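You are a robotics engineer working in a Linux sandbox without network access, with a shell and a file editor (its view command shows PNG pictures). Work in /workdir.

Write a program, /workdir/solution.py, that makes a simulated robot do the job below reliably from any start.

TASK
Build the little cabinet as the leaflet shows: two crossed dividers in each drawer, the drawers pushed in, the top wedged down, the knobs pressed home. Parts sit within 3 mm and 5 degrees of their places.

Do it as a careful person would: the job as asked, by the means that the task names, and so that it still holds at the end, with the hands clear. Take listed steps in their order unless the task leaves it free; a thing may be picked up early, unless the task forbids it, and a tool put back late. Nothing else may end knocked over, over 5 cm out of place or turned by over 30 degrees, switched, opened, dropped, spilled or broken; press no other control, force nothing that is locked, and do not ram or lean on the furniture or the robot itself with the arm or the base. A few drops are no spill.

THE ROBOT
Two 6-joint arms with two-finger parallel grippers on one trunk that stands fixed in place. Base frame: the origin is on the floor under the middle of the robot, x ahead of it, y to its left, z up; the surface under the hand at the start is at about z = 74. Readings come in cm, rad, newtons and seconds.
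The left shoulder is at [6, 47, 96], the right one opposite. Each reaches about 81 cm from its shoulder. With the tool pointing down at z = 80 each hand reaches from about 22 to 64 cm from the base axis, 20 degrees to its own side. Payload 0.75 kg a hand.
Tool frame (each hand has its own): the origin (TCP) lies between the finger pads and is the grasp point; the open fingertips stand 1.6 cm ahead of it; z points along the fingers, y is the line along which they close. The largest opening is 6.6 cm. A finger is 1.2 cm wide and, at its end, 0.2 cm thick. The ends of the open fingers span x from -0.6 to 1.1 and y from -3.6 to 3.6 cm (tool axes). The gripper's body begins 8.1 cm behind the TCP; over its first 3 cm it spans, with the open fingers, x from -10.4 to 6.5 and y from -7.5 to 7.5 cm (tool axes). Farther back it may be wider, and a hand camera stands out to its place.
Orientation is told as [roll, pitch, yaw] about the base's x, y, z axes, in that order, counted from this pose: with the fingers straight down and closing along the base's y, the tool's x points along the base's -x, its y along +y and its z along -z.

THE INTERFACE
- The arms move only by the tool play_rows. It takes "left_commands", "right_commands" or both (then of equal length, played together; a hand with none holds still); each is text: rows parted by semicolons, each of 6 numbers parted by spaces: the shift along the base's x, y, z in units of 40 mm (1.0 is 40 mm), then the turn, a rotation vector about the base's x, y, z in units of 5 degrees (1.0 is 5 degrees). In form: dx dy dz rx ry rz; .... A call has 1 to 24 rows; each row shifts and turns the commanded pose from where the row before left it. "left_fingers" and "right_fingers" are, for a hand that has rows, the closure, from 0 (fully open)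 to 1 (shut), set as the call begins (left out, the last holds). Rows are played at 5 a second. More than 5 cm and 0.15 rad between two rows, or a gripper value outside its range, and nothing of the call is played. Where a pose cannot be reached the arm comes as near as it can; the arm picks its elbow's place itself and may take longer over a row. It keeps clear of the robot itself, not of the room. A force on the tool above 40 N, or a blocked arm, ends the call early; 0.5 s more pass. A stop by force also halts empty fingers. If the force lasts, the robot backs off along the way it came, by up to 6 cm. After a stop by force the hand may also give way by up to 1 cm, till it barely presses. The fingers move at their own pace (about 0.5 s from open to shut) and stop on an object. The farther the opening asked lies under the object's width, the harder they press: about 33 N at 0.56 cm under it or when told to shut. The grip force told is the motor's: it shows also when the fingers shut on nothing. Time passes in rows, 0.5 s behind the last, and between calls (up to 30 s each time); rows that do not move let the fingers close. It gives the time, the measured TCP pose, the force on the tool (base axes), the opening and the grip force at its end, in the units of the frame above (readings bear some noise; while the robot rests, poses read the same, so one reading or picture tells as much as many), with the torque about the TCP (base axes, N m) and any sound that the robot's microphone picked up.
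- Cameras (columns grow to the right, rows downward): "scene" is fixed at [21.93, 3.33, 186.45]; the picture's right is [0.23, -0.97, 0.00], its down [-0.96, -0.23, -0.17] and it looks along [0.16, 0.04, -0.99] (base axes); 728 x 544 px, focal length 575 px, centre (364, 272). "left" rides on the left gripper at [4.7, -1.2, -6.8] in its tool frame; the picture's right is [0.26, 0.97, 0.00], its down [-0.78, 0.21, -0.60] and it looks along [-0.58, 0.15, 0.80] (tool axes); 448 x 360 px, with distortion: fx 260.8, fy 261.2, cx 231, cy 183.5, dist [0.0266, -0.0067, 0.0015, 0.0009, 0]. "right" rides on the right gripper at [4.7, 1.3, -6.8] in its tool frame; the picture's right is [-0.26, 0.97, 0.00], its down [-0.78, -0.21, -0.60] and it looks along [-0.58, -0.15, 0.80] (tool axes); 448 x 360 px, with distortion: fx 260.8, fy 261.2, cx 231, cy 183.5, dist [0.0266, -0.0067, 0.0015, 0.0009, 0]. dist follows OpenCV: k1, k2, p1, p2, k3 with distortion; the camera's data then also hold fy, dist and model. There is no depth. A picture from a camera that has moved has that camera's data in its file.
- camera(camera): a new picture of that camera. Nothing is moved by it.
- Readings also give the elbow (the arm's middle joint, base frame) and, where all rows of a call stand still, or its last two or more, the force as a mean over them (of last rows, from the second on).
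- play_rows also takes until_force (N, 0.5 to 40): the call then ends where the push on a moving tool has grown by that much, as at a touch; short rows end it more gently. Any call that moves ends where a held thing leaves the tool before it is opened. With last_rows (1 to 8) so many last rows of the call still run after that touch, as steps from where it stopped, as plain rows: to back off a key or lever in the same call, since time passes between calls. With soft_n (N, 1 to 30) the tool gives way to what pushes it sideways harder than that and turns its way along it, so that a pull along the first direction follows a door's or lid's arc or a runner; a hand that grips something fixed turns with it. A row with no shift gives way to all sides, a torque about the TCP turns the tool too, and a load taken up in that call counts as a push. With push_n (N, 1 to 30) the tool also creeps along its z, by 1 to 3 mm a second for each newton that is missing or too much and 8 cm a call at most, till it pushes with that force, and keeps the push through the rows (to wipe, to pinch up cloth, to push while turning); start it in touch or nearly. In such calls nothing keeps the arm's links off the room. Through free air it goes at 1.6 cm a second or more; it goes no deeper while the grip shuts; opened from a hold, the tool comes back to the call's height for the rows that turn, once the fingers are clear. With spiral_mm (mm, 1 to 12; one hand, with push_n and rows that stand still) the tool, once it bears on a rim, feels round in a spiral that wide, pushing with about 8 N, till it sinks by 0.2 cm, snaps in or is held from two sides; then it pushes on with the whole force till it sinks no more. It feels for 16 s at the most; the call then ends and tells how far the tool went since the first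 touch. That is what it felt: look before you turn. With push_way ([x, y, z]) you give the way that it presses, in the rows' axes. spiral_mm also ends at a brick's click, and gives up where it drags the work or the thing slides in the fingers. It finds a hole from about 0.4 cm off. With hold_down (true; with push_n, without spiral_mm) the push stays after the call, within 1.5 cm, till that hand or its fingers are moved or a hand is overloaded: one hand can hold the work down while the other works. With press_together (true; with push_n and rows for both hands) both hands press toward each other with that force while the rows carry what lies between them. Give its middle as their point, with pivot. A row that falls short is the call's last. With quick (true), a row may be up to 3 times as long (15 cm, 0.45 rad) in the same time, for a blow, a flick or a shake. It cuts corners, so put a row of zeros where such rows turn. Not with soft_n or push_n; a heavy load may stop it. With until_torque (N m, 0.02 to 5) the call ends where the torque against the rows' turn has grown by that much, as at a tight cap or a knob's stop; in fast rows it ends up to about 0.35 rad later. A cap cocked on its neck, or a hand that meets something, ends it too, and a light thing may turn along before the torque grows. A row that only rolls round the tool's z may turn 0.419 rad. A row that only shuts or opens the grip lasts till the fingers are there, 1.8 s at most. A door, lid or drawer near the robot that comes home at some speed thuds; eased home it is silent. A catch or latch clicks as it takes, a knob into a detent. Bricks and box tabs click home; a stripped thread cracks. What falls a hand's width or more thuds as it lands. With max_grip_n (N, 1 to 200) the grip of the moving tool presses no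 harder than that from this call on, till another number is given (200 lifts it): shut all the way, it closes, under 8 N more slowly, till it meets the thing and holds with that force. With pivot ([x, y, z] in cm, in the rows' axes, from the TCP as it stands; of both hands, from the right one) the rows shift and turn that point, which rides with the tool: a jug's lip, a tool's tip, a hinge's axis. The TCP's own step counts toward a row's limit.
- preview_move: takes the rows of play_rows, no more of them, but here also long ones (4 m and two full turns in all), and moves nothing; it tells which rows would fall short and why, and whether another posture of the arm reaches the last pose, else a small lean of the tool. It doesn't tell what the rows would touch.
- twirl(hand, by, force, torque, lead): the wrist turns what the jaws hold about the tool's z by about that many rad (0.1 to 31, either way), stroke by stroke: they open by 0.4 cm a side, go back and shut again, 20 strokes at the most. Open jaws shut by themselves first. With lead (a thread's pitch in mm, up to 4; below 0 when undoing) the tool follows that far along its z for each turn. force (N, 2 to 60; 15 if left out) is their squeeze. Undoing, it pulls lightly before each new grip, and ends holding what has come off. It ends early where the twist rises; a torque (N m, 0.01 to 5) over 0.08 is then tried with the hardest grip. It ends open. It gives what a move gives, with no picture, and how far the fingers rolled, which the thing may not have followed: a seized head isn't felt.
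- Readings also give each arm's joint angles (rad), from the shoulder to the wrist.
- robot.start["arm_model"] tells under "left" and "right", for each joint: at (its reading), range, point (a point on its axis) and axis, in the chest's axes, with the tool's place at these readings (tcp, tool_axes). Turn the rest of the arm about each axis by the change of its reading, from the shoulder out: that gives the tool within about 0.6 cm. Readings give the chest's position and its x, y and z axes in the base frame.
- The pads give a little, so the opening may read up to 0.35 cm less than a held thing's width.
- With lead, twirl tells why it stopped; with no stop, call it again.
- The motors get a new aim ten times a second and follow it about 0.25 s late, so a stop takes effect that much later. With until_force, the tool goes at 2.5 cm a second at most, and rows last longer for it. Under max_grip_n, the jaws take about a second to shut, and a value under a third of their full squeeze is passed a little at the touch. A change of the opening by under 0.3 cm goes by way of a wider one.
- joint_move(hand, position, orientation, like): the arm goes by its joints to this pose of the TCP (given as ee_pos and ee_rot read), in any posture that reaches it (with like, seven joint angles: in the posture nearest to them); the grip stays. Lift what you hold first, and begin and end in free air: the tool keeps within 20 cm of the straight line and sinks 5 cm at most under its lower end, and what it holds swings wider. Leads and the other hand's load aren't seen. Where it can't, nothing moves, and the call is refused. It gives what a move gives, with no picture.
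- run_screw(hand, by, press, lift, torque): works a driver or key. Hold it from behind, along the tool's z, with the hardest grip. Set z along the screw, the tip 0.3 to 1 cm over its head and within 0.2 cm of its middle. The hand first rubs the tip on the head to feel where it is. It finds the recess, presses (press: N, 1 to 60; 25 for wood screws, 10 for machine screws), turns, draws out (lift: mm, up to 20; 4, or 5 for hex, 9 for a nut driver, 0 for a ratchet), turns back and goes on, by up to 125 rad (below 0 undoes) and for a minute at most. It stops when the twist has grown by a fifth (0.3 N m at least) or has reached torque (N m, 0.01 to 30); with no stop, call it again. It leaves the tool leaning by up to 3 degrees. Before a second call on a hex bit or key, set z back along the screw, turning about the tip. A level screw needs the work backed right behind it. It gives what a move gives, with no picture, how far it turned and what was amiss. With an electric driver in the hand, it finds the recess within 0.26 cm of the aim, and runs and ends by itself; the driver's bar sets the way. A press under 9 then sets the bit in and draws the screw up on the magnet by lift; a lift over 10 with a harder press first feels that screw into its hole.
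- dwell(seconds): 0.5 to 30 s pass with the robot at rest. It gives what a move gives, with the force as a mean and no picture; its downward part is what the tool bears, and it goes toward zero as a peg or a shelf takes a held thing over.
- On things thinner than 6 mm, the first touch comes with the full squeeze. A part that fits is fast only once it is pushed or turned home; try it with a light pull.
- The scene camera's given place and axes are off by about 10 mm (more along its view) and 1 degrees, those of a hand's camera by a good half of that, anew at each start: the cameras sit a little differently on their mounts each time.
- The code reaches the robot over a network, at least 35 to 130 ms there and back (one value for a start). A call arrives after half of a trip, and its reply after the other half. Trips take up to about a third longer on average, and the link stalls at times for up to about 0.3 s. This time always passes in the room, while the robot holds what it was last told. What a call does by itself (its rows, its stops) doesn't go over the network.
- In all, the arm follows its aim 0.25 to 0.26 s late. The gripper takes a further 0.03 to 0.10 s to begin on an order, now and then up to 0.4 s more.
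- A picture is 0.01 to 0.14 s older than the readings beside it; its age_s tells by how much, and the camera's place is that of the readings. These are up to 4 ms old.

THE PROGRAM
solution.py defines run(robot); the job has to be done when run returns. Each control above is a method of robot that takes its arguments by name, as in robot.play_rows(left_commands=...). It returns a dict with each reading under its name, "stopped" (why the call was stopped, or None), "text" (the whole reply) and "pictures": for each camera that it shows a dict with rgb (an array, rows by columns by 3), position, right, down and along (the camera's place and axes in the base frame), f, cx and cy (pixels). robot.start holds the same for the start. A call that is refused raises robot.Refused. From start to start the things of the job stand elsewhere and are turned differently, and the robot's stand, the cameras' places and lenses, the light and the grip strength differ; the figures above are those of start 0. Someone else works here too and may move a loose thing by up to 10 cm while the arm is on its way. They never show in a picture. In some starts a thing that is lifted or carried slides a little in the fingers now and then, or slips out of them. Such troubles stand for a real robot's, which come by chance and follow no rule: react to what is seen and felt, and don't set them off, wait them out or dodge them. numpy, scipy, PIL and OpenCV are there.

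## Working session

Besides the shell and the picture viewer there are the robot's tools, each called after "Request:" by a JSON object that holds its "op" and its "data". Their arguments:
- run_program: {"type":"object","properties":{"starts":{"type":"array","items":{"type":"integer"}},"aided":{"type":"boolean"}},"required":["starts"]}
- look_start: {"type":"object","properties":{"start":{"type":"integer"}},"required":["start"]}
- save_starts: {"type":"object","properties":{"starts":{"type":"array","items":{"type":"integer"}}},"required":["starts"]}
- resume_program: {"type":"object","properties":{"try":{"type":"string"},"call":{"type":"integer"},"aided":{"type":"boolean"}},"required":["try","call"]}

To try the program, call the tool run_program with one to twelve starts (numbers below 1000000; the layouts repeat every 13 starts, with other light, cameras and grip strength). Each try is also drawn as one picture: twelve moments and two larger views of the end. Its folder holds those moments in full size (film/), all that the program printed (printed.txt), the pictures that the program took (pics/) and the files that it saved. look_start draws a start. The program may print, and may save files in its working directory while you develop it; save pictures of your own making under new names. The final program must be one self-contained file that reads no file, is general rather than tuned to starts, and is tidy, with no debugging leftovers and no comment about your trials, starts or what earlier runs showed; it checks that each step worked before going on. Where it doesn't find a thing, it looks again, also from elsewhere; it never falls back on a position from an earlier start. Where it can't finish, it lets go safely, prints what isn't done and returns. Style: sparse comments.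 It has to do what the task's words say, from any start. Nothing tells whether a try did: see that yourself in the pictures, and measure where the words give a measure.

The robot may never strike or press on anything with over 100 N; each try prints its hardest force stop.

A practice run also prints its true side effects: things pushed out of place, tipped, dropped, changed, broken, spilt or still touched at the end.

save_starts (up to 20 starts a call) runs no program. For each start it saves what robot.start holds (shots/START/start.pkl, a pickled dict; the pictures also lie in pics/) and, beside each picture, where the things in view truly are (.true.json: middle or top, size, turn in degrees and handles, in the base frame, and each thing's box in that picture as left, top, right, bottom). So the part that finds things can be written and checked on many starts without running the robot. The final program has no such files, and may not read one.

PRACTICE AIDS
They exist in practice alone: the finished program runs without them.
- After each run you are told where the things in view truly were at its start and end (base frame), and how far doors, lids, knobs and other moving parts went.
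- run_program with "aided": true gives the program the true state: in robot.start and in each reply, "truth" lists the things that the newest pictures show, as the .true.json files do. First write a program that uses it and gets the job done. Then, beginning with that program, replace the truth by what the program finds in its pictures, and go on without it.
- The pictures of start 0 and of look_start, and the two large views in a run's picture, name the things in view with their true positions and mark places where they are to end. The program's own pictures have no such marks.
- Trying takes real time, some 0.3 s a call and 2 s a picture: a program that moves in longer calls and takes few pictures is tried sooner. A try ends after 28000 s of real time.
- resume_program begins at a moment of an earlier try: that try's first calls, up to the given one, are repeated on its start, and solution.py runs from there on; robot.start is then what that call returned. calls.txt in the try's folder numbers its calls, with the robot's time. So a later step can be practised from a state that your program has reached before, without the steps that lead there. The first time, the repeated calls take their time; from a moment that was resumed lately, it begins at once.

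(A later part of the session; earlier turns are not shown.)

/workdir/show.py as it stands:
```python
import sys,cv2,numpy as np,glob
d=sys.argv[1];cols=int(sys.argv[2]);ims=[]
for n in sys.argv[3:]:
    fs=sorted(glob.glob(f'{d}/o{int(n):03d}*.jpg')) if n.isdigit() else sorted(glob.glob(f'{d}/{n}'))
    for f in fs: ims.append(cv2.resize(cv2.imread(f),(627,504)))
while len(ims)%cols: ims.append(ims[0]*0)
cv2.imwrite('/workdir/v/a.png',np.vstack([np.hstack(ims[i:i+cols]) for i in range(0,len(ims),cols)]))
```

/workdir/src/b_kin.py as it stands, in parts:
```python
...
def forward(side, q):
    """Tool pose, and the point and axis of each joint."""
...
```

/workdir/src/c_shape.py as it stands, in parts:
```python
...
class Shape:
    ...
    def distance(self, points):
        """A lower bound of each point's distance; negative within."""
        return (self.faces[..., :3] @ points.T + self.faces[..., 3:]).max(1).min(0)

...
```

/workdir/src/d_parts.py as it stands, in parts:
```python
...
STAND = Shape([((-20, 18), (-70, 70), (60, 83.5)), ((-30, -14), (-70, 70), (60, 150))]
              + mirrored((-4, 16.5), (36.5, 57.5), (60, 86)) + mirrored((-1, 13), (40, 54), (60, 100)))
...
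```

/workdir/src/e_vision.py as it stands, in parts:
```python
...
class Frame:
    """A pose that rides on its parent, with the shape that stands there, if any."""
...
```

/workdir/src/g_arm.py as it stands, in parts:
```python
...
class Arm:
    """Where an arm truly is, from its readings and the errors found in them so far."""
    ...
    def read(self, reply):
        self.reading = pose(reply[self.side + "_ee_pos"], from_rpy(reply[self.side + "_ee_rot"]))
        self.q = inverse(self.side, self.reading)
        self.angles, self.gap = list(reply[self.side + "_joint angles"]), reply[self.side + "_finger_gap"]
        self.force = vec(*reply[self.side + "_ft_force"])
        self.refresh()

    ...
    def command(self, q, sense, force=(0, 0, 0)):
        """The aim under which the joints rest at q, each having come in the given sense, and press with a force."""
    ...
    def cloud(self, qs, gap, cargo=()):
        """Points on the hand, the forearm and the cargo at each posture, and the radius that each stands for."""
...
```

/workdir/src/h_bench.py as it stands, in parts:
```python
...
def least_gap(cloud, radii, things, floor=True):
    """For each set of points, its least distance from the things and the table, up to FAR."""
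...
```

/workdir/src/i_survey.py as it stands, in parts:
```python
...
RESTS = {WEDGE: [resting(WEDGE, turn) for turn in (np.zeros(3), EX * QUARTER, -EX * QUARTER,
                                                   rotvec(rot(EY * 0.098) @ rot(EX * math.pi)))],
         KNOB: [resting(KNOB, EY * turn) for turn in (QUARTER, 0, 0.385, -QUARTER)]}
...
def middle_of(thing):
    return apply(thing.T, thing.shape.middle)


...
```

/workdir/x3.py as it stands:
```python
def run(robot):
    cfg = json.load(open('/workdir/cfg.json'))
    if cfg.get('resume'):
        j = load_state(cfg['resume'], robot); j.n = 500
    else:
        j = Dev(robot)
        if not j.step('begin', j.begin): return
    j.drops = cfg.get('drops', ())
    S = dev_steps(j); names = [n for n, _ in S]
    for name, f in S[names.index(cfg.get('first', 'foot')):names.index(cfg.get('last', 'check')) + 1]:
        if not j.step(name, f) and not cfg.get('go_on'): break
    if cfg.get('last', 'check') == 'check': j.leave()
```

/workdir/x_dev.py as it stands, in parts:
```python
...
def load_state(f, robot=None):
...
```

```bash
cd /workdir; cp -r src src_bak_1330; ./mk.sh x_dev.py x3.py; cat > t85.py <<'E'
exec(open('dev.py').read())
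B,free,ok=pickle.load(open('bound2.pkl','rb'))
L=Arm('left'); fx=[Frame(np.eye(4),None,STAND)]
for nm,Q in (('bound',B),('free',free)):
    cl,rad=L.cloud(Q,6.6); g=least_gap(cl,rad,fx,False); w=STAND.distance(cl[:,-1])
    sag=[forward('left',L.command(np.array(q),0))[1][3][2]-forward('left',np.array(q))[1][3][2] for q in Q]
    print(nm,' '.join('%.1f/%.1f@%.0f'%(a,b,x) for a,b,x in sorted(zip(g,w,cl[:,-1,0]),key=lambda e:e[1]) if b<8)); print('sag',np.mean(sag))
E
OMP_NUM_THREADS=1 python3 t85.py; cat mall.sh; grep -n "def distance" -A12 src/c_shape.py; grep -n "text" mock.py; for d in runs/045_start56; do awk '/===== wedge1/,/===== knob0/' $d/log.txt | grep -v ' look ' | cut -c1-200 | head -60; done
```

```text
3184 lines
bound 0.0/4.0@17 -1.4/4.4@17 0.5/4.5@18 -0.0/4.7@17 0.2/4.7@16 0.4/4.7@17 0.4/4.9@17 0.5/5.0@17 1.0/5.0@17 0.2/5.0@16 0.2/5.0@16 0.8/5.1@16 0.6/5.3@17 0.5/5.4@15 1.0/5.4@15 1.1/5.6@16 -0.0/5.6@16 0.0/5.7@15 0.8/5.7@15 1.6/5.8@15 0.2/5.8@15 1.0/5.8@16 -0.7/5.8@15 0.9/5.8@16 -1.1/5.8@15 0.1/5.9@15 0.1/5.9@15 0.7/5.9@16 1.4/5.9@15 0.0/5.9@16 1.1/5.9@17 0.7/5.9@16 0.1/5.9@15 0.3/5.9@14 0.5/5.9@17 -0.1/6.0@13 -0.7/6.0@15 -0.1/6.1@16 -1.3/6.1@15 1.1/6.1@15 0.9/6.1@16 0.3/6.1@15 0.3/6.1@15 1.3/6.1@16 0.4/6.2@14 1.2/6.2@15 -0.1/6.2@15 0.8/6.2@14 1.1/6.3@14 -0.8/6.4@12 0.6/6.4@13 0.5/6.4@16 -0.3/6.4@15 -0.1/6.4@14 0.7/6.4@15 1.2/6.4@15 0.4/6.4@14 0.1/6.4@15 0.0/6.5@14 -1.0/6.6@15 0.0/6.6@15 -0.4/6.6@13 -2.4/6.6@13 -0.7/6.7@13 0.3/6.7@15
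sag 0.9708095030321153
free -0.6/3.4@19 -0.6/3.4@20 -0.5/3.5@19 -0.5/3.5@18 -0.5/3.5@22 -0.4/3.6@18 -0.3/3.7@20 -0.3/3.7@21 -0.2/3.8@19 -0.2/3.8@20 -0.1/3.9@22 -0.3/3.9@17 -0.0/4.0@21 -0.0/4.0@18 -0.0/4.0@22 0.0/4.0@20 0.0/4.0@20 0.0/4.0@21 0.1/4.1@21 0.1/4.1@22 0.1/4.1@21 0.2/4.2@21 0.2/4.2@18 0.3/4.3@19 0.3/4.3@21 0.3/4.3@20 0.3/4.3@22 -0.1/4.3@18 0.3/4.3@20 0.2/4.3@21 0.4/4.4@22 0.2/4.4@18 0.4/4.4@22 -0.1/4.4@18 0.4/4.4@22 0.5/4.5@19 0.5/4.5@22 0.5/4.5@17 0.5/4.5@18 0.5/4.5@18 0.5/4.5@23 0.5/4.5@20 -0.8/4.5@17 0.6/4.6@20 0.6/4.6@23 0.5/4.6@18 0.6/4.6@20 0.3/4.6@17 0.4/4.6@21 -0.2/4.6@18 0.6/4.6@23 0.7/4.7@23 0.7/4.7@21 0.8/4.8@19 0.6/4.8@18 0.8/4.8@23 0.8/4.8@21 0.8/4.8@20 0.9/4.9@19 -0.2/4.9@18 0.9/4.9@19 0.2/4.9@17 0.8/5.0@18 0.9/5.0@18 0.5/5.0@20 0.3/5.1@18 1.0/5.1@17 0.5/5.1@17 0.8/5.1@17 0.7/5.2@19 0.7/5.2@18 0.8/5.2@21 0.3/5.2@17 0.2/5.2@18 -0.3/5.3@19 -0.7/5.3@18 0.5/5.4@16 -0.5/5.4@17 0.5/5.4@16 -1.2/5.4@18 -1.1/5.4@18 -0.6/5.4@17 0.0/5.5@18 -1.2/5.5@18 -0.3/5.5@17 0.9/5.5@19 0.6/5.5@24 0.2/5.6@17 -1.0/5.6@20 0.0/5.6@16 0.2/5.6@19 0.4/5.6@16 0.2/5.7@16 0.5/5.7@16 0.4/5.7@16 0.4/5.8@19 -0.7/5.8@17 0.9/5.8@17 -1.4/5.8@22 0.7/5.9@20 -1.2/5.9@22 0.9/5.9@20 -0.0/5.9@17 0.2/5.9@18 0.1/5.9@22 -0.2/5.9@15 0.6/6.0@17 -0.5/6.0@17 -1.0/6.0@17 -1.2/6.0@19 0.3/6.0@15 -0.8/6.1@19 -1.1/6.2@21 0.9/6.2@17 -0.5/6.2@16 -0.6/6.2@20 -1.8/6.2@18 0.5/6.3@19 -1.5/6.3@19 -0.4/6.3@16 0.6/6.3@14 0.4/6.3@17 -1.5/6.3@18 0.1/6.3@21 0.2/6.3@16 0.7/6.4@17 0.1/6.4@19 0.5/6.4@13 0.8/6.4@16 -0.3/6.4@13 0.8/6.4@16 0.1/6.5@18 0.7/6.5@15 0.3/6.5@14 -1.2/6.5@18
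sag 0.9321697592467665
#!/bin/bash
cd /workdir; echo "$@" | tr ' ' '\n' | xargs -P 2 -I{} sh -c 'timeout 500 python3 -u mock.py {} > v/mock{}.txt 2>&1'
for n in "$@"; do grep '!!\|Error' v/mock$n.txt; tail -n 1 v/mock$n.txt | sed 's/longd:l0.. short:l0.. //g' | cut -c1-420; done
95:    def distance(self, points):
96-        """A lower bound of each point's distance; negative within."""
97-        return (self.faces[..., :3] @ points.T + self.faces[..., 3:]).max(1).min(0)
98-
99-    def skin(self, step):
100-        """Points spread over the surface."""
101-        if step not in self._skins:
102-            points = []
103-            for piece in self.pieces:
104-                for a, b, c in piece[ConvexHull(piece).simplices]:
105-                    n = max(1, math.ceil(1.5 * max(norm(a - b), norm(b - c), norm(a - c)) / step))
106-                    i, j = np.nonzero(np.add.outer(np.arange(n + 1), np.arange(n + 1)) <= n)
107-                    points.append((np.outer(i, a) + np.outer(j, b) + np.outer(n - i - j, c)) / n)
  922 c575  ===== wedge1
  927 c578  HANDY wedge [ 65.86 -18.28  74.64] [ 0. -0.  1.]
  927 c578  GRASP wedge right cost 2.13 lean 27 short 0.0 tip [-1.5   0.    0.47] z [ 0.45  0.   -0.89] x [ 0.89 -0.    0.45]
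  943 c585    closed gap 1.08 grip 33.0 off mm [-2.37 -0.    1.61]
  945 c587     in hand mm [-0.5  -0.08  1.8 ] deg [0.75 0.14 0.84] gap 1.08 wedge 
  960 c591     in hand mm [-0.45 -0.13  1.63] deg [1.09 0.09 1.  ] gap 1.08 wedge 
  969 c599  HANDY done True
  969 c599  GRASP wedge left cost 6.37 lean 18 short 1.2 tip [-1.5  0.   0.4] z [ 0.31  0.   -0.95] x [ 0.95 -0.    0.31]
  991 c608    closed gap 1.08 grip 32.9 off mm [-0.07  0.    0.73]
  993 c610     in hand mm [2.93 0.27 0.12] deg [-1.3   0.42  0.64] gap 1.08 wedge 
 1007 c613     in hand mm [ 2.94  0.2  -0.09] deg [-2.02  0.46 -0.01] gap 1.07 wedge 
 1020 c620     lag 2.36/2.6 beside [0.  0.8 0.8] deg [0.2 0.  0.3] F [-2.7  3.2  2. ] 
 1020 c622     lag 2.57/2.6 beside [ 0.   2.2 -0.4] deg [0.1 1.8 0.7] F [-2.7  3.2  2. ] 
 1026 c627     lag 2.45/2.6 beside [0.  1.6 0.7] deg [0.1 0.3 0.2] F [-2.4  2.6  0.5] 
 1026 c629     lag 2.53/2.6 beside [0.  2.2 3.3] deg [-0.  -2.9  0.6] F [-2.4  2.6  0.5] 
 1031 c633     lag 2.18/2.6 beside [ 0.  -0.6  1.9] deg [ 0.1 -0.  -0.2] F [-3.   3.  -0.6] 
 1031 c635     lag 1.91/2.6 beside [0.  0.1 1.5] deg [-0.   0.3  0.1] F [-3.   3.  -0.6] 
 1033 c638     lag 1.30/2.6 beside [0.  1.1 1.2] deg [0.1 0.7 0.2] F [-3.1  3.4  1.1] 
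 1037 c642  FACE wedge left cost 1.32 tip [-2.39  0.    0.49] z [ 0.87  0.   -0.5 ] x [-0.  1. -0.] strength 21
 1051 c652  ===== wedge-1
 1076 c661  HANDY wedge [56.84  4.6  74.42] [-0.1 -0.  -1. ]
 1076 c661  HANDY done False
 1076 c661  SHOVE wedge [56.84  4.6  74.42]
 1076 c661  RECOVER False no grip brings the wedge to its place [6.61, 6.57]
 1107 c667  HANDY wedge [56.79  4.56 74.64] [0. 0. 1.]
 1107 c667  HANDY done False
 1107 c667  SHOVE wedge [56.79  4.56 74.64]
 1107 c667  RECOVER True no grip brings the wedge to its place [6.61, 6.57]
 1137 c671  HANDY wedge [56.8   4.56 74.63] [0. 0. 1.]
 1137 c671  HANDY done False
 1137 c671  SHOVE wedge [56.8   4.56 74.63]
 1137 c671  RECOVER False no grip brings the wedge to its place [6.61, 6.57]
 1166 c676  HANDY wedge [56.81  4.62 74.63] [0. 0. 1.]
 1166 c676  HANDY done False
 1166 c676  SHOVE wedge [56.81  4.62 74.63]
 1166 c676  RECOVER True no grip brings the wedge to its place [6.61, 6.57]
 1196 c680  HANDY wedge [56.81  4.61 74.63] [0. 0. 1.]
 1196 c680  HANDY done False
 1196 c680  SHOVE wedge [56.81  4.61 74.63]
 1196 c680  RECOVER False no grip brings the wedge to its place [6.61, 6.57]
 1226 c684  HANDY wedge [56.81  4.58 74.64] [0. 0. 1.]
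 1226 c684  HANDY done False
 1226 c684  SHOVE wedge [56.81  4.58 74.64]
 1226 c684  RECOVER True no grip brings the wedge to its place [6.61, 6.57]
 1253 c688  HANDY wedge [56.8   4.59 74.63] [0. 0. 1.]
 1253 c688  HANDY done False
 1253 c688  SHOVE wedge [56.8   4.59 74.63]
 1253 c688  RECOVER False no grip brings the wedge to its place [6.61, 6.57]
 1284 c692  HANDY wedge [56.81  4.6  74.63] [0. 0. 1.]
 1284 c692  HANDY done False
 1284 c692  SHOVE wedge [56.81  4.6  74.63]
 1284 c692  TROUBLE no grip brings the wedge to its place [6.61, 6.57]
 1284 c692  ===== knob0
```

```bash
cd /workdir; grep -v ' look ' runs/045_start56/log.txt | awk '/===== foot/,/===== sideL/' | cut -c1-200; grep -v ' look ' runs/045_start56/log.txt | grep -n 'wedge\|!!\|RECOVER' | cut -c1-220 | head -30; cat src/i_survey.py | sed -n 95,276p; cat mock.py | head -60
```

```text
   79 c34   ===== foot
   79 c35   SITE [42.  8.] 0 26s
   79 c35   GRASP foot left cost 1.21 lean 0 short 0.0 tip [ 0.    8.83 -1.3 ] z [ 0.  0. -1.] x [-1.  0.  0.]
  115 c41     closed gap 1.94 grip 32.9 off mm [-0.39  0.   -0.95]
  116 c43      in hand mm [ 0.2   0.09 -0.42] deg [-0.25  0.17 -0.17] gap 1.94 foot 
  120 c45      in hand mm [ 0.26  0.05 -0.33] deg [ 0.09  0.15 -0.09] gap 1.94 foot 
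  128 c51   ===== sideL
154:   !! 499 stopped in row 14 (left hand): the held thing left the tool; the commanded pose is now the measured one []
155:  739 c499  RECOVER False a move failed: stopped in row 14 (left hand): the held thing left the tool; the commanded pose is now the measured one [0.0, 6.6]
156:   !! 500 None ['heard: thud, thud']
157:  762 c510  RECOVER True the foot is not where it was [6.59, 6.6]
158:  781 c517  RECOVER False the foot is not where it was [6.59, 6.6]
159:  801 c524  RECOVER True the foot is not where it was [6.59, 6.6]
160:  819 c530  RECOVER False the foot is not where it was [6.59, 6.6]
161:  836 c535  RECOVER True the foot is not where it was [6.59, 6.6]
162:  852 c540  RECOVER False the foot is not where it was [6.59, 6.6]
174:  922 c575  ===== wedge1
175:  927 c578  HANDY wedge [ 65.86 -18.28  74.64] [ 0. -0.  1.]
176:  927 c578  GRASP wedge right cost 2.13 lean 27 short 0.0 tip [-1.5   0.    0.47] z [ 0.45  0.   -0.89] x [ 0.89 -0.    0.45]
178:  945 c587     in hand mm [-0.5  -0.08  1.8 ] deg [0.75 0.14 0.84] gap 1.08 wedge 
179:  960 c591     in hand mm [-0.45 -0.13  1.63] deg [1.09 0.09 1.  ] gap 1.08 wedge 
181:  969 c599  GRASP wedge left cost 6.37 lean 18 short 1.2 tip [-1.5  0.   0.4] z [ 0.31  0.   -0.95] x [ 0.95 -0.    0.31]
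183:  993 c610     in hand mm [2.93 0.27 0.12] deg [-1.3   0.42  0.64] gap 1.08 wedge 
184: 1007 c613     in hand mm [ 2.94  0.2  -0.09] deg [-2.02  0.46 -0.01] gap 1.07 wedge 
192: 1037 c642  FACE wedge left cost 1.32 tip [-2.39  0.    0.49] z [ 0.87  0.   -0.5 ] x [-0.  1. -0.] strength 21
193: 1051 c652  ===== wedge-1
194: 1076 c661  HANDY wedge [56.84  4.6  74.42] [-0.1 -0.  -1. ]
196: 1076 c661  SHOVE wedge [56.84  4.6  74.42]
197: 1076 c661  RECOVER False no grip brings the wedge to its place [6.61, 6.57]
198: 1107 c667  HANDY wedge [56.79  4.56 74.64] [0. 0. 1.]
200: 1107 c667  SHOVE wedge [56.79  4.56 74.64]
201: 1107 c667  RECOVER True no grip brings the wedge to its place [6.61, 6.57]
202: 1137 c671  HANDY wedge [56.8   4.56 74.63] [0. 0. 1.]
204: 1137 c671  SHOVE wedge [56.8   4.56 74.63]
205: 1137 c671  RECOVER False no grip brings the wedge to its place [6.61, 6.57]
206: 1166 c676  HANDY wedge [56.81  4.62 74.63] [0. 0. 1.]
208: 1166 c676  SHOVE wedge [56.81  4.62 74.63]
        for plate in self.spot_plates(view):
            keep(plate)
        for members in (panel_rack(), divider_rack(), [part(KNOB_BLOCK)]):
            self.spot(view, members, range(-20, 21, 5))
            keep(*members)
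        return self.learn([view], near=True)

    def find_again(self, view, root, match):
        """Searches a scene picture for a better place of a large part; tells how well it then matches."""
        members, before = [root] + [thing for thing in self.things if thing.parent and thing.root is root], root.local
        found = self.spot(view, members, yaw_of(before) / DEG + np.arange(-45, 46, 5))
        if found < max(0.65, match + 0.08) or norm(root.place - before[:3, 3]) > 20:
            root.local = before
            return match
        self.belief.reset(root, lying(root.T, 0.3, 0.03, 0.02, 0.002))
        self.learn([view], near=True)
        return found

    def astray(self, matches, limit):
        """The large parts on the table that do not match the pictures."""
        return [thing for thing, share in matches.items()
                if share < limit and thing.parent is None and thing.shape not in (*RESTS, *BOARDS) and thing not in self.lost]

    def check_scene(self):
        """Looks at the whole table and finds anew what has been moved; tells whether all was found."""
        matches = self.look(None)
        return all([self.find_again(self.views[0], thing, matches[thing]) > 0.55 for thing in self.astray(matches, 0.7)])

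    def map_table(self, view):
        self.table, leaflet = table_and_leaflet(view, self.things)
        self.fixtures[1:] = [Frame(np.eye(4), None, leaflet)] if leaflet else []

    def candidates(self, view):
        """What may be a wedge or a knob in the view, the plainest first."""
        return [part(shape, flat(*place, 0, yaw or 0) @ RESTS[shape][0])
                for place, yaw in dark_spots(view, self.things, self.table) for shape in [KNOB if yaw is None else WEDGE]]

    def note_small_parts(self, view):
        """Notes what may be loose wedges and knobs; of those noted before, it keeps what the view does not show."""
        found = self.candidates(view)
        hidden = [spot for spot in self.spots if not view.sees(middle_of(spot)[None], self.things, 2)[0]
                  and all(norm(middle_of(spot) - middle_of(other)) > 2.5 for other in found)]
        self.spots = (hidden + found)[:5 - len(self.all_of(WEDGE, KNOB))]

    def darkness(self, thing, view):
        """The share of a small part's place in the view that is as dark as such a part."""
        points = apply(thing.T, 0.4 * thing.shape.middle + 0.6 * thing.shape.skin(0.4))
        points = points[view.sees(points, [other for other in self.things if other is not thing])]
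        columns, rows = view.project(points).astype(int).T
        return np.mean(view.image[rows, columns, 1] < 75) if len(points) > 10 else 0.0

    def recognise(self, view, place):
        """The small part that a close view shows about a place, or None."""
        def merit(fit, odds):
            return fit.score * odds * self.darkness(fit.shown[0], view)
        fits = []
        for shape, rests in RESTS.items():
            for k, rest in enumerate(rests):
                for yaw in range(0, 360, 360 if abs(rest[2, 0]) > 0.9 else 30):
                    thing = part(shape, flat(*place[:2], 0, yaw * DEG) @ rest)
                    fit = Fit([view], [thing], self.things + [thing], [thing], lying(thing.T, 0.6, 0.15, 0.05, 0.015), 2.5)
                    for twist in fit.guesses(1, 600):
                        fit.step_by(twist)
                        fits.append((fit.refine((4, 2)), 1.0 if k else 1.08))
        fits.sort(key=lambda entry: -merit(*entry))
        fits = [(fit.search(2, 600), odds) for fit, odds in fits[:6]]
        for fit, _ in sorted(fits, key=lambda entry: -merit(*entry)):
            thing, = fit.shown
            if fit.overall() > (0.55 if thing.shape is KNOB else 0.68) and self.darkness(thing, view) > 0.7:
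                return thing
        return None

    def identify(self, spot):
        """Looks at a spot closely; gives the part that lies there, or None."""
        point, thing = middle_of(spot), None
        for arm in sorted(self.arms, key=lambda arm: norm(point - SHOULDER[arm.side])):
            across = spot.T[:3, 1] * (spot.shape is WEDGE)
            if arm.held is None and self.observe(arm, [spot], point, 15, lambda along: abs(along @ across) - 4 * abs(along[2] + 0.75)):
                self.look(arm)
                thing = self.recognise(self.views[0], point)
                if thing:
                    self.add(thing, lying(thing.T, 0.3, 0.05, 0.02, 0.002))
                    self.learn(self.views, near=True)
                    break
        self.spots.remove(spot)
        return thing

    def find_fallen(self, thing, point):
        """Searches about a point for a large part that may lie in any way; gives the seat that it has dropped into, if any."""
        known, seats = [other for other in self.things if other.root is not thing], list(filter(None, (thing.home, thing.seat)))
        arm = min(self.arms, key=lambda arm: (arm.held is not None, norm(point - SHOULDER[arm.side])))
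        side, thinnest = self.rng.normal(size=3), (thing.shape.high - thing.shape.low).argmin()
        self.look(None)
        views = [self.views[0].frozen(self.fixtures[1:])]
        for subjects, distance, liking in (([], 14, lambda along: along @ side - 5 * abs(along[2] + 0.85)),
                                           ([thing], 9, lambda along: 2 * abs(along @ thing.T[:3, thinnest]) - along @ side / 2)):
            if self.observe(arm, subjects, middle_of(thing) if subjects else point, distance + 1.6 * thing.shape.radius, liking):
                self.look(arm)
                views.append(self.views[0].frozen(self.fixtures[1:]))
            match, thing.local = Fall(views, thing.shape, point, known, self.table, self.rng).best(thing.T, seats)
            self.belief.reset(thing, spread(0.2, 0.04))
        if match < 0.6:
            raise Trouble(f"the fallen {thing.name} is not to be seen")
        corners, play = thing.shape.corners, 0.45 + 0.07 * thing.shape.high[2] * (EX + EY)
        return next((seat for seat in seats if seat.parent and np.all(np.abs(
            np.sort(apply(inv(seat.T) @ thing.T, corners), 0) - np.sort(corners, 0)) < play)), None)

    def overviews(self):
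        """Views of the table: from the scene camera with the arms in several places, then from the hands."""
        for stations in reversed(STATIONS):
            for side, T in stations.items():
                self.park(getattr(self, side), T)
            self.check_scene()
            yield self.views[0]
        for x, y in itertools.product((35, 58), (-38, -14, 10, 34)):
            arm, bent = self.left if y > 0 else self.right, self.rng.normal(-4 * EZ, 1.5)
            if self.observe(arm, [], vec(x, y, TABLE) + (EX + EY) * self.rng.normal(0, 3, 3), 32, bent.dot):
                self.look(arm)
                yield self.views[0]

    def find_small_part(self, shape):
        """Searches the table till a loose wedge or knob is known."""
        views = self.overviews()
        while all(thing.parent for thing in self.all_of(shape)):
            if self.spots:
                self.identify(min(self.spots, key=lambda spot: spot.shape is not shape))
            elif view := next(views, None):
                self.note_small_parts(view)
            else:
                raise Trouble(f"no {NAMES[shape]} is to be seen")

    def vantages(self, arm, point, distance):
        """Postures from which the hand's camera looks at the point, and the camera's pose at each."""
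        for heading, lean, roll in itertools.product(range(0, 360, 30), (0, 22, 44, 66), (0, 60, 180, 300)):
            if lean or not roll:
                T = pose(R=tool_axes(heading * DEG, lean * DEG, roll * DEG))
                camera = T @ arm.camera.local
                T[:3, 3] = point - distance * camera[:3, 2] - camera[:3, 3]
                q = arm.solve(T) if camera[2, 2] < -0.15 else None
                if q is not None:
                    yield q, T @ arm.camera.local

    def observe(self, arm, subjects, point, distance=17.0, liking=lambda along: 0.0):
        """Brings a hand's camera to where it sees most of the subjects' edges near the point."""
        near = [t for t in self.obstacles([arm.tool]) + self.other(arm).body
                if norm(middle_of(t) - point) < distance + t.shape.radius + 5]
        options = [(0.5 * strain(q[None]) + 0.02 * rows_between(arm.q, q) - liking(camera[:3, 2]) + extra, q, camera[:3, 3])
                   for scale, extra in ((1, 0), (1.4, 0.5), (2, 1.5)) for q, camera in self.vantages(arm, point, scale * distance)]
        rated = []
        for cost, q, eye in sorted(options, key=lambda option: option[0]):
            if len(rated) < 14 and self.clearance(arm, [q], None if arm.held else OPEN, self.cargo(arm))[0] > 1.5:
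                for subject in subjects:
                    points = apply(subject.T, subject.shape.samples(apply(inv(subject.T), eye), 0.04)[0])
                    points = points[np.linalg.norm(points - point, axis=1) < 0.55 * distance]
                    for thing in near:
                        points = points[~thing.shape.hides(apply(inv(thing.T), eye), apply(inv(thing.T), points))]
                    cost -= math.log(len(points) + 1) / len(subjects)
                rated.append((cost, q))
        for _, q in sorted(rated, key=lambda option: option[0])[:3]:
            path = self.route(arm, q, None if arm.held else OPEN)
            if path:
                self.run_along(arm, path, None if arm.held else OPEN)
                return True
        return False

    def find_arm_errors(self):
        """Looks at the parts from several sides with each hand."""
        foot, top, rack, dividers = map(self.the, (FOOT, TOP, PANEL_RACK, DIVIDER_RACK))
        drawers = sorted(self.all_of(DRAWER), key=lambda drawer: drawer.place[0])
        tours = {self.right: ((top, 20, 60), (foot, 80, 45), (rack, -20, 45), (top, 120, 70), (rack, 40, 70)),
                 self.left: ((drawers[1], -20, 60), (foot, -80, 45), (dividers, 20, 45), (drawers[0], -120, 70),
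                             (drawers[2], -40, 70))}
        for arm, tour in tours.items():
            good = 0
            for thing, heading, dip in tour:
                wanted = rot(EZ * heading * DEG) @ rot(EY * dip * DEG) @ EX
                if self.observe(arm, [thing], thing.place + EZ * (8 if thing is rack else 1), 27 if good < 2 else 22,
                                lambda along: 6 * along @ wanted):
                    good += self.look(arm).get(thing, 0) > 0.5
            self.park(arm)
            if good < 3:
                raise Trouble(f"the {arm.side} hand's camera does not find the parts")
exec(open('/workdir/dev.py').read())
KNOBS={0:[(50.6,-24),(36,-42.3),(40,13.2)],1:[(72.3,-22.4),(49,-30),(44,-42)],2:[(45,-23.5),(59.5,-33),(51.2,-41.8)],3:[(66.5,-10.5),(38.9,-38.7),(61,-31.8)],4:[(47.9,-33),(72,-30),(35,-37)],
 5:[(65,-19.7),(55.5,-22.6),(49.7,-24)],6:[(62,-38.2),(38,-40.7),(34,-48)],7:[(68.9,-32.7),(62.5,-41.5),(49,-48)],8:[(31.2,-51.8),(23.7,-3),(36.3,-46.8)],9:[(64.4,-28.6),(42.7,-33),(55,-40)],10:[(32.2,-40.2),(38,-43),(63,-15)],11:[(50,-24),(42,-33),(35,-34)],12:[(60,-24.8),(35,-32.2),(55,-35)]}
WEDGES={9:[(32.7,-47.8,5),(46.4,-49.4,9)]}
class FakeRobot:
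    def __init__(s,n): s.start=start(n)
class Mock(Job):
    verbose=True
    def __init__(s,n):
        s.n=n;s.t=0;s.calls=0;s.pics=0;s.worst=9;s.trace=[]
        super().__init__(FakeRobot(n))
    def place_joints(s,arm,T):
        arm.q=inverse(arm.side,T);arm.refresh();s.t+=2
    def follow(s,arm,qs,gap=None,force=(0,0,0)):
        s.t+=0.2*len(qs)+0.6;s.calls+=1
        if gap is not None:
            arm.gap=gap if gap>0 else s._w
        arm.q=np.array(qs[-1]);arm.refresh()
    def play(s,aims,gap=None): s.t+=1
    def bear(s,arm,thing,way,*a):
        if arm.held: s.slide(arm,moved(arm.tool.T,0.4*way))
        s.trace.append(('F',arm.side[0],arm.strength(arm.q,way)))
        if arm.strength(arm.q,way)>20: s.fast.add(thing)
    def tell(s,what,thing,plan,T):
        if s.verbose: print('    %s %s %s cost %.2f lean %.0f short %.1f'%(what,thing.name,plan.arm.side,plan.cost,math.acos(min(1,-T[2,2]))/DEG,plan.short),'tip',apply(plan.grip.T,FINGER_TIP).round(1),'z',plan.grip.T[:3,2].round(1),'x',plan.grip.T[:3,0].round(1))
        s.trace.append((what+thing.name,plan.arm.side[0],plan.cost))
    def grasp(s,thing,plan):
        s._w=plan.grip.width;s.tell('',thing,plan,thing.T@plan.like@plan.grip.T)
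        super().grasp(thing,plan);s._w=0
    def face(s,thing,way,plan,*a):
        super().face(thing,way,plan,*a)
        if plan: s.tell('push',thing,plan,thing.T@plan.grip.T)
        return plan
    def find_in_hand(s,arm): return 0
    def learn(s,views,near=False): return {t:1.0 for t in s.things}
    def lean(s,arm,seat,beside):
        p=super().lean(arm,seat,beside);return p-0.3*seat.way*(beside[1]>0.8)
    def look(s,*arms):
        s.pics+=len(arms);s.views=[];return {t:1.0 for t in s.things}
    def setup(s):
        for arm in s.arms: s.place_joints(arm,PARKED[arm.side])
        n=s.n;W=[]
        for t in truth(n):
            x,y,z=t['centre'];a=(t['yaw']+90)*DEG;nm=t['name']
            M=None
            if nm=='cabinet foot': M=[part(FOOT)]
            if nm=='cabinet top': M=[part(TOP)]
            if nm=='drawer box': M=[part(DRAWER)]
            if nm=='tusk wedge': W.append((x,y,t['yaw']))
            if nm=='cabinet back':
                M=panel_rack();y+=6.2;a=0;s.add(part(KNOB_BLOCK,flat(x-15,y-16.5,74)),spread(0.1,0.01))
            if M:
                M[0].local=flat(x,y,0,a)@M[0].local
                for m in M: s.add(m,spread(0.1,0.01))
        for x,y,a in WEDGES.get(n,W): s.add(part(WEDGE,flat(x,y,74,(a+180)*DEG)),spread(0.1,0.01))
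        for x,y in KNOBS[n]: s.add(part(KNOB,flat(x,y,0)@RESTS[KNOB][0]),spread(0.1,0.01))
        x,y,z=[t for t in truth(n) if t['name']=='long divider'][0]['centre']
        M=divider_rack();M[0].local=flat(x+11.22,y,74)
        for m in M: s.add(m,spread(0.1,0.01))
        R=s.the(PANEL_RACK).place;edge=R[0]-27.3
```

```bash
cd /workdir; grep -v ' look ' runs/045_start56/log.txt | awk '/===== knob0/,0' | grep '!!\|RECOVER\|=====\|FACE\|GRASP' | cut -c1-220 | head -30; cat > t86.py <<'E'
exec(open('dev.py').read())
import glob
for f in sorted(glob.glob('runs/045_start56/cp_*.pkl')):
    j=load_state(f)
    print(f[-16:],[(t.name[0],*np.round(middle_of(t)[:2],1)) for t in j.spots+j.things if t.shape in RESTS])
E
OMP_NUM_THREADS=1 python3 t86.py | sed 's/np.float64//g' | cut -c1-220; sed -n 1,14p runs/045_start56/log.txt | cut -c1-100;  grep -A12 '===== foot' runs/045_start56/log.txt | cut -c1-150
```

```text
 1284 c692  ===== knob0
 1304 c695  GRASP knob right cost 4.14 lean 35 short 0.0 tip [-0.9   0.16 -0.27] z [ 0.82  0.29 -0.5 ] x [-0.57  0.41 -0.71]
 1360 c723  FACE top left cost 3.46 tip [-3.79  3.35  1.25] z [-0.13 -0.22 -0.97] x [-0.87  0.5   0.  ] strength 42
 1393 c745  FACE knob left cost 1.04 tip [-2.25  0.   -0.42] z [ 0.87  0.   -0.5 ] x [-0.5  -0.   -0.87] strength 29
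 1416 c750  FACE top right cost 5.33 tip [-3.91 -3.13  1.45] z [-0.25  0.43 -0.87] x [ 0.43 -0.75 -0.5 ] strength 28
   !! 768 None ['heard: snap']
 1445 c772  ===== knob1
 1453 c776  GRASP knob right cost 3.43 lean 45 short 0.0 tip [-0.96  0.34 -0.19] z [ 0.71  0.61 -0.35] x [-0.71  0.61 -0.35]
 1518 c810  FACE top left cost 1.02 tip [-3.92  3.09  1.44] z [-0.   -0.5  -0.87] x [ 0.71  0.61 -0.35] strength 37
 1549 c833  FACE knob left cost 0.76 tip [-2.09  0.   -0.16] z [ 0.87  0.   -0.5 ] x [ 0. -1. -0.] strength 28
 1576 c839  FACE top right cost 5.34 tip [-3.91 -3.13  1.44] z [-0.25  0.43 -0.87] x [-0.43  0.75  0.5 ] strength 28
   !! 857 None ['heard: snap']
 1606 c861  ===== knob2
 1612 c864  GRASP knob right cost 3.87 lean 35 short 0.0 tip [-1.03  0.44 -0.12] z [ 0.57  0.79 -0.21] x [-0.82  0.55 -0.15]
 1621 c866  RECOVER False the knob is not where it was [0.02, 3.81]
 1672 c880  RECOVER True no grip brings the knob to its place [0.02, 0.0]
 1702 c890  RECOVER False no grip brings the knob to its place [0.02, 0.0]
 1732 c900  RECOVER True no grip brings the knob to its place [0.02, 0.0]
   !! 903 stopped in row 11 (left hand): the force on the tool passed its limit at 40 N (the readings are from after the stop); the commanded pose is now the measured one []
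 1739 c903  RECOVER False a move failed: stopped in row 11 (left hand): the force on the tool passed its limit at 40 N (the readings are from after the stop); the commanded pose is now the measured one [6.6, 0.0]
   !! 908 stopped in row 11 (left hand): the force on the tool passed its limit at 40 N (the readings are from after the stop); the commanded pose is now the measured one []
 1746 c908  RECOVER True a move failed: stopped in row 11 (left hand): the force on the tool passed its limit at 40 N (the readings are from after the stop); the commanded pose is now the measured one [6.6, 0.0]
   !! 917 stopped in row 12 (left hand): the force on the tool passed its limit at 40 N (the readings are from after the stop); the commanded pose is now the measured one []
 1768 c917  RECOVER False a move failed: stopped in row 12 (left hand): the force on the tool passed its limit at 40 N (the readings are from after the stop); the commanded pose is now the measured one [6.6, 0.0]
   !! 922 stopped in row 10 (left hand): the force on the tool passed its limit at 40 N (the readings are from after the stop); the commanded pose is now the measured one []
 1776 c922  ===== check
 1790 c930  FACE drawer left cost 2.13 tip [-5.09  0.    2.53] z [ 0.87  0.   -0.5 ] x [ 0.5  -0.    0.87] strength 28
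 1821 c946  RECOVER False no grip brings the wedge to its place [6.55, 0.0]
 1858 c957  FACE drawer left cost 2.05 tip [-5.09  0.    2.53] z [ 0.87  0.   -0.5 ] x [ 0.5  -0.    0.87] strength 28
 1884 c971  RECOVER True no grip brings the wedge to its place [6.59, 0.0]
p_0034_begin.pkl [('k', (48.8), (-32.0)), ('k', (34.5), (-36.0)), ('w', (65.0), (-19.0)), ('k', (72.2), (-29.5)), ('k', (26.8), (66.8))]
cp_0051_foot.pkl [('k', (48.8), (-32.0)), ('k', (34.5), (-36.0)), ('w', (65.0), (-19.0)), ('k', (72.2), (-29.5)), ('k', (26.8), (66.8))]
p_0078_sideL.pkl [('k', (48.8), (-32.0)), ('k', (34.5), (-36.0)), ('w', (65.0), (-19.0)), ('k', (72.2), (-29.5)), ('k', (26.8), (66.8))]
p_0113_sideR.pkl [('k', (48.8), (-32.0)), ('k', (34.5), (-36.0)), ('w', (65.0), (-19.0)), ('k', (72.2), (-29.5)), ('k', (26.8), (66.8))]
cp_0167_back.pkl [('k', (48.8), (-32.0)), ('k', (34.5), (-36.0)), ('w', (65.0), (-19.0)), ('k', (72.2), (-29.5)), ('k', (26.8), (66.8))]
p_0226_div0l.pkl [('k', (48.8), (-32.0)), ('k', (34.5), (-36.0)), ('w', (65.0), (-19.0)), ('k', (72.2), (-29.5)), ('k', (26.8), (66.8))]
p_0253_div0s.pkl [('k', (48.8), (-32.0)), ('k', (34.5), (-36.0)), ('w', (65.0), (-19.0)), ('k', (72.2), (-29.5)), ('k', (26.8), (66.8))]
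p_0283_div1l.pkl [('k', (48.8), (-32.0)), ('k', (34.5), (-36.0)), ('w', (65.0), (-19.0)), ('k', (72.2), (-29.5)), ('k', (26.8), (66.8))]
p_0309_div1s.pkl [('k', (48.8), (-32.0)), ('k', (34.5), (-36.0)), ('w', (65.0), (-19.0)), ('k', (72.2), (-29.5)), ('k', (26.8), (66.8))]
p_0333_div2l.pkl [('k', (48.8), (-32.0)), ('k', (34.5), (-36.0)), ('w', (65.0), (-19.0)), ('k', (72.2), (-29.5)), ('k', (26.8), (66.8))]
p_0366_div2s.pkl [('k', (48.8), (-32.0)), ('k', (34.5), (-36.0)), ('w', (65.0), (-19.0)), ('k', (72.2), (-29.5)), ('k', (26.8), (66.8))]
0412_drawer0.pkl [('k', (48.8), (-32.0)), ('k', (34.5), (-36.0)), ('w', (65.0), (-19.0)), ('k', (72.2), (-29.5)), ('k', (26.8), (66.8))]
0460_drawer1.pkl [('k', (48.8), (-32.0)), ('k', (34.5), (-36.0)), ('w', (65.0), (-19.0)), ('k', (72.2), (-29.5)), ('k', (26.8), (66.8))]
/cp_0575_top.pkl [('k', (48.8), (-32.0)), ('w', (65.0), (-19.0)), ('k', (72.2), (-29.5)), ('k', (34.5), (-36.0)), ('k', (57.8), (4.8))]
_0652_wedge1.pkl [('k', (48.8), (-32.0)), ('k', (72.2), (-29.5)), ('k', (34.5), (-36.0)), ('k', (57.8), (4.8)), ('w', (44.7), (15.7))]
p_0772_knob0.pkl [('k', (71.7), (-29.7)), ('k', (34.5), (-36.0)), ('w', (44.8), (15.6)), ('w', (56.8), (4.6)), ('k', (37.8), (9.4))]
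p_0861_knob1.pkl [('k', (34.5), (-36.0)), ('w', (45.1), (15.6)), ('w', (56.8), (4.6)), ('k', (37.9), (9.4)), ('k', (38.0), (9.4))]
    0 c0    ===== begin
   13 c9     look 1S 0.2s drawer 0.85(5.7) drawer 0.84(6.6) drawer 0.83(4.8) top 0.87(5.0) foot 0.92
   13 c9     look 2S 0.1s drawer 0.83(1.4) drawer 0.84(1.3) drawer 0.83(1.1) top 0.87(1.0) foot 0.93
   24 c11    look 3R 1.4s drawer 0.69(11.0) top 0.89(8.5) foot 0.91(9.8) panel_ra 0.84(9.2) left_sid
   29 c13    look 4R 0.7s drawer 0.74(3.3) drawer 0.79(3.5) drawer 0.70(4.4) top 0.95(2.2) foot 0.85
   34 c15    look 5R 0.3s top 0.93(1.6) panel_ra 0.83(2.1) left_sid 0.86(2.0) right_si 0.82(2.0) bac
   38 c17    look 6R 0.4s top 0.85(1.5) foot 0.88(1.7) panel_ra 0.74(1.7) left_sid 0.79(1.7) right_s
   46 c20    look 7R 0.1s drawer 0.73(1.0) top 0.76(0.6) foot 0.77(0.9) panel_ra 0.79(0.8) left_sid 
   55 c23    look 8L 1.3s drawer 0.84(4.4) drawer 0.74(4.6) drawer 0.85(5.0) foot 0.70(4.5) divider_
   60 c25    look 9L 0.7s drawer 0.78(1.3) drawer 0.63(1.3) top 0.87(0.8) foot 0.70(1.1) panel_ra 0.
   64 c27    look 10L 0.6s drawer 0.80(1.0) drawer 0.62(1.0) divider_ 0.79(1.5) long_div 0.80(1.4) s
   69 c29    look 11L 0.2s long_div 0.84(0.4) short_di 0.78(0.4)
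   71 c31    look 12L 0.1s drawer 0.88(0.4) drawer 0.85(0.6) divider_ 0.86(0.5) short_di 0.80(0.4)
   79 c34    look 13S 0.1s 
   79 c34   ===== foot
   79 c35    look 14S 0.2s 
   79 c35   SITE [42.  8.] 0 26s
   79 c35   GRASP foot left cost 1.21 lean 0 short 0.0 tip [ 0.    8.83 -1.3 ] z [ 0.  0. -1.] x [-1.  0.  0.]
  110 c37    look 15L 0.1s drawer 0.70(1.3) drawer 0.53(1.3) foot 0.63(1.6)
  115 c41     closed gap 1.94 grip 32.9 off mm [-0.39  0.   -0.95]
  116 c43    look 16L 0.1s 
  116 c43      in hand mm [ 0.2   0.09 -0.42] deg [-0.25  0.17 -0.17] gap 1.94 foot 
  120 c45    look 17L 0.1s drawer 0.72(0.6) foot 0.73(0.8)
  120 c45      in hand mm [ 0.26  0.05 -0.33] deg [ 0.09  0.15 -0.09] gap 1.94 foot 
  128 c51    look 18L 0.4s drawer 0.72(0.8) drawer 0.75(0.8) foot 0.68(0.9)
  128 c51   ===== sideL
  128 c52    look 19S 0.1s 
```

```bash
cd /workdir; grep -n "def dark_spots" -B1 -A32 src/f_find.py; awk '/===== knob2/,/===== check/' runs/045_start56/log.txt | cut -c1-150 | head -50; python3 show.py runs/045_start56 1 13
```

```text
280-
281:def dark_spots(view, things, table):
282-    """Small dark parts on the table, the plainest first: the place of each, and its yaw if it is long."""
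283-    level, half = TABLE + 1.3, 14
284-    image, shown = from_above(view, level)
285-    hidden = cv2.morphologyEx(cv2.dilate(covered(view, things, level), disc(0.25)), cv2.MORPH_CLOSE, disc(1))
286-    hidden |= cv2.dilate(covered(view, view.blockers, level), disc(2))
287-    free = shown & (cv2.erode(table.astype(np.uint8), disc(1)) > 0) & (hidden == 0)
288-    if free.sum() < 500:
289-        return []
290-    off, light = unlike_table(image, free)
291-    dark = np.pad(np.clip((off - 0.02) / 0.04, 0, 1) * np.clip((0.8 - light) / 0.2, 0, 1) * free, 3 * half)
292-    grid = np.mgrid[-half:half + 1, -half:half + 1] * CELL
293-    yaws, edges = [None], [np.hypot(*grid) - 1.05]
294-    for yaw in np.arange(12) * math.pi / 12:
295-        along, across = np.tensordot(rot(EZ * yaw)[:2, :2].T, grid, 1)
296-        yaws.append(yaw), edges.append(np.maximum(np.abs(along) - 2.2, np.abs(across) - 0.6))
297-    kernels = [((e < 0) / np.sum(e < 0) - 0.7 * (np.abs(e - 0.9) < 0.35) / np.sum(np.abs(e - 0.9) < 0.35))
298-               .astype(np.float32) for e in edges]
299-    dark, spots = dark.astype(np.float32), []
300-    for i, j, _ in peaks(cv2.blur(dark, (5, 5)), 16, 6):
301-        window = dark[max(i - 2 * half, 0):i + 2 * half + 1, max(j - 2 * half, 0):j + 2 * half + 1]
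302-        scores = np.array([cv2.matchTemplate(window, kernel, cv2.TM_CCORR) for kernel in kernels])
303-        k, di, dj = np.unravel_index(scores.argmax(), scores.shape)
304-        if scores.max() > 0.3:
305-            window[di:di + 2 * half + 1, dj:dj + 2 * half + 1] *= edges[k] > 0.45
306-            spots.append((scores.max(), FIELD[0, 0] + CELL * vec(i + di - 4 * half, j + dj - 4 * half), yaws[k]))
307-    return [(place, yaw) for _, place, yaw in sorted(spots, key=lambda spot: -spot[0])]
 1606 c861  ===== knob2
 1606 c862   look 294S 0.2s drawer 0.41(0.0) drawer 0.38(0.0) right_si 0.07(0.0) wedge 0.19(0.0)
 1612 c864   look 295R 0.0s 
 1612 c864   look 296R 0.1s 
 1612 c864  GRASP knob right cost 3.87 lean 35 short 0.0 tip [-1.03  0.44 -0.12] z [ 0.57  0.79 -0.21] x [-0.82  0.55 -0.15]
 1621 c866   look 297R 0.1s block 0.00(0.0) knob 0.00(0.0)
 1621 c866   look 298R 0.3s knob 0.16(0.0)
 1621 c866   look 299R 0.3s knob 0.19(0.0)
 1621 c866   look 300R 0.2s knob 0.20(0.0)
 1621 c866  RECOVER False the knob is not where it was [0.02, 3.81]
 1644 c872   look 301S 0.7s drawer 0.37(0.2) knob 0.43(0.0)
 1649 c874   look 302R 0.1s 
 1649 c874   look 303R 0.0s 
 1649 c874  HANDY knob [ 28.01 -35.38  75.49] [ 1.  0. -0.]
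 1649 c874  HANDY done False
 1649 c874  SHOVE knob [ 28.01 -35.38  75.49]
 1672 c880  RECOVER True no grip brings the knob to its place [0.02, 0.0]
 1677 c882   look 304S 0.2s drawer 0.35(0.1)
 1681 c884   look 305R 0.0s 
 1681 c884   look 306R 0.1s 
 1681 c884  HANDY knob [ 35.87 -36.4   75.49] [ 1.  0. -0.]
 1681 c884  HANDY done False
 1681 c884  SHOVE knob [ 35.87 -36.4   75.49]
 1702 c890  RECOVER False no grip brings the knob to its place [0.02, 0.0]
 1707 c892   look 307S 0.1s drawer 0.36(0.0)
 1712 c894   look 308R 0.1s 
 1712 c894   look 309R 0.0s 
 1712 c894  HANDY knob [ 44.98 -34.81  75.5 ] [ 1.  0. -0.]
 1712 c894  HANDY done False
 1712 c894  SHOVE knob [ 44.98 -34.81  75.5 ]
 1732 c900  RECOVER True no grip brings the knob to its place [0.02, 0.0]
 1736 c902   look 310S 0.1s drawer 0.34(0.0)
   !! 903 stopped in row 11 (left hand): the force on the tool passed its limit at 40 N (the readings are from after the stop); the commanded pose is 
 1739 c903  RECOVER False a move failed: stopped in row 11 (left hand): the force on the tool passed its limit at 40 N (the readings are from after th
 1743 c907   look 311S 0.2s drawer 0.36(0.0)
   !! 908 stopped in row 11 (left hand): the force on the tool passed its limit at 40 N (the readings are from after the stop); the commanded pose is 
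 1746 c908  RECOVER True a move failed: stopped in row 11 (left hand): the force on the tool passed its limit at 40 N (the readings are from after the
 1750 c912   look 312S 0.2s drawer 0.36(0.0)
 1756 c914   look 313L 0.1s 
 1756 c914   look 314L 0.1s 
 1764 c916   look 315S 0.2s drawer 0.36(0.0)
   !! 917 stopped in row 12 (left hand): the force on the tool passed its limit at 40 N (the readings are from after the stop); the commanded pose is 
 1768 c917  RECOVER False a move failed: stopped in row 12 (left hand): the force on the tool passed its limit at 40 N (the readings are from after th
 1772 c921   look 316S 0.2s drawer 0.36(0.0)
   !! 922 stopped in row 10 (left hand): the force on the tool passed its limit at 40 N (the readings are from after the stop); the commanded pose is 
 1776 c922  TROUBLE a move failed: stopped in row 10 (left hand): the force on the tool passed its limit at 40 N (the readings are from after the stop
 1776 c922  ===== check
```

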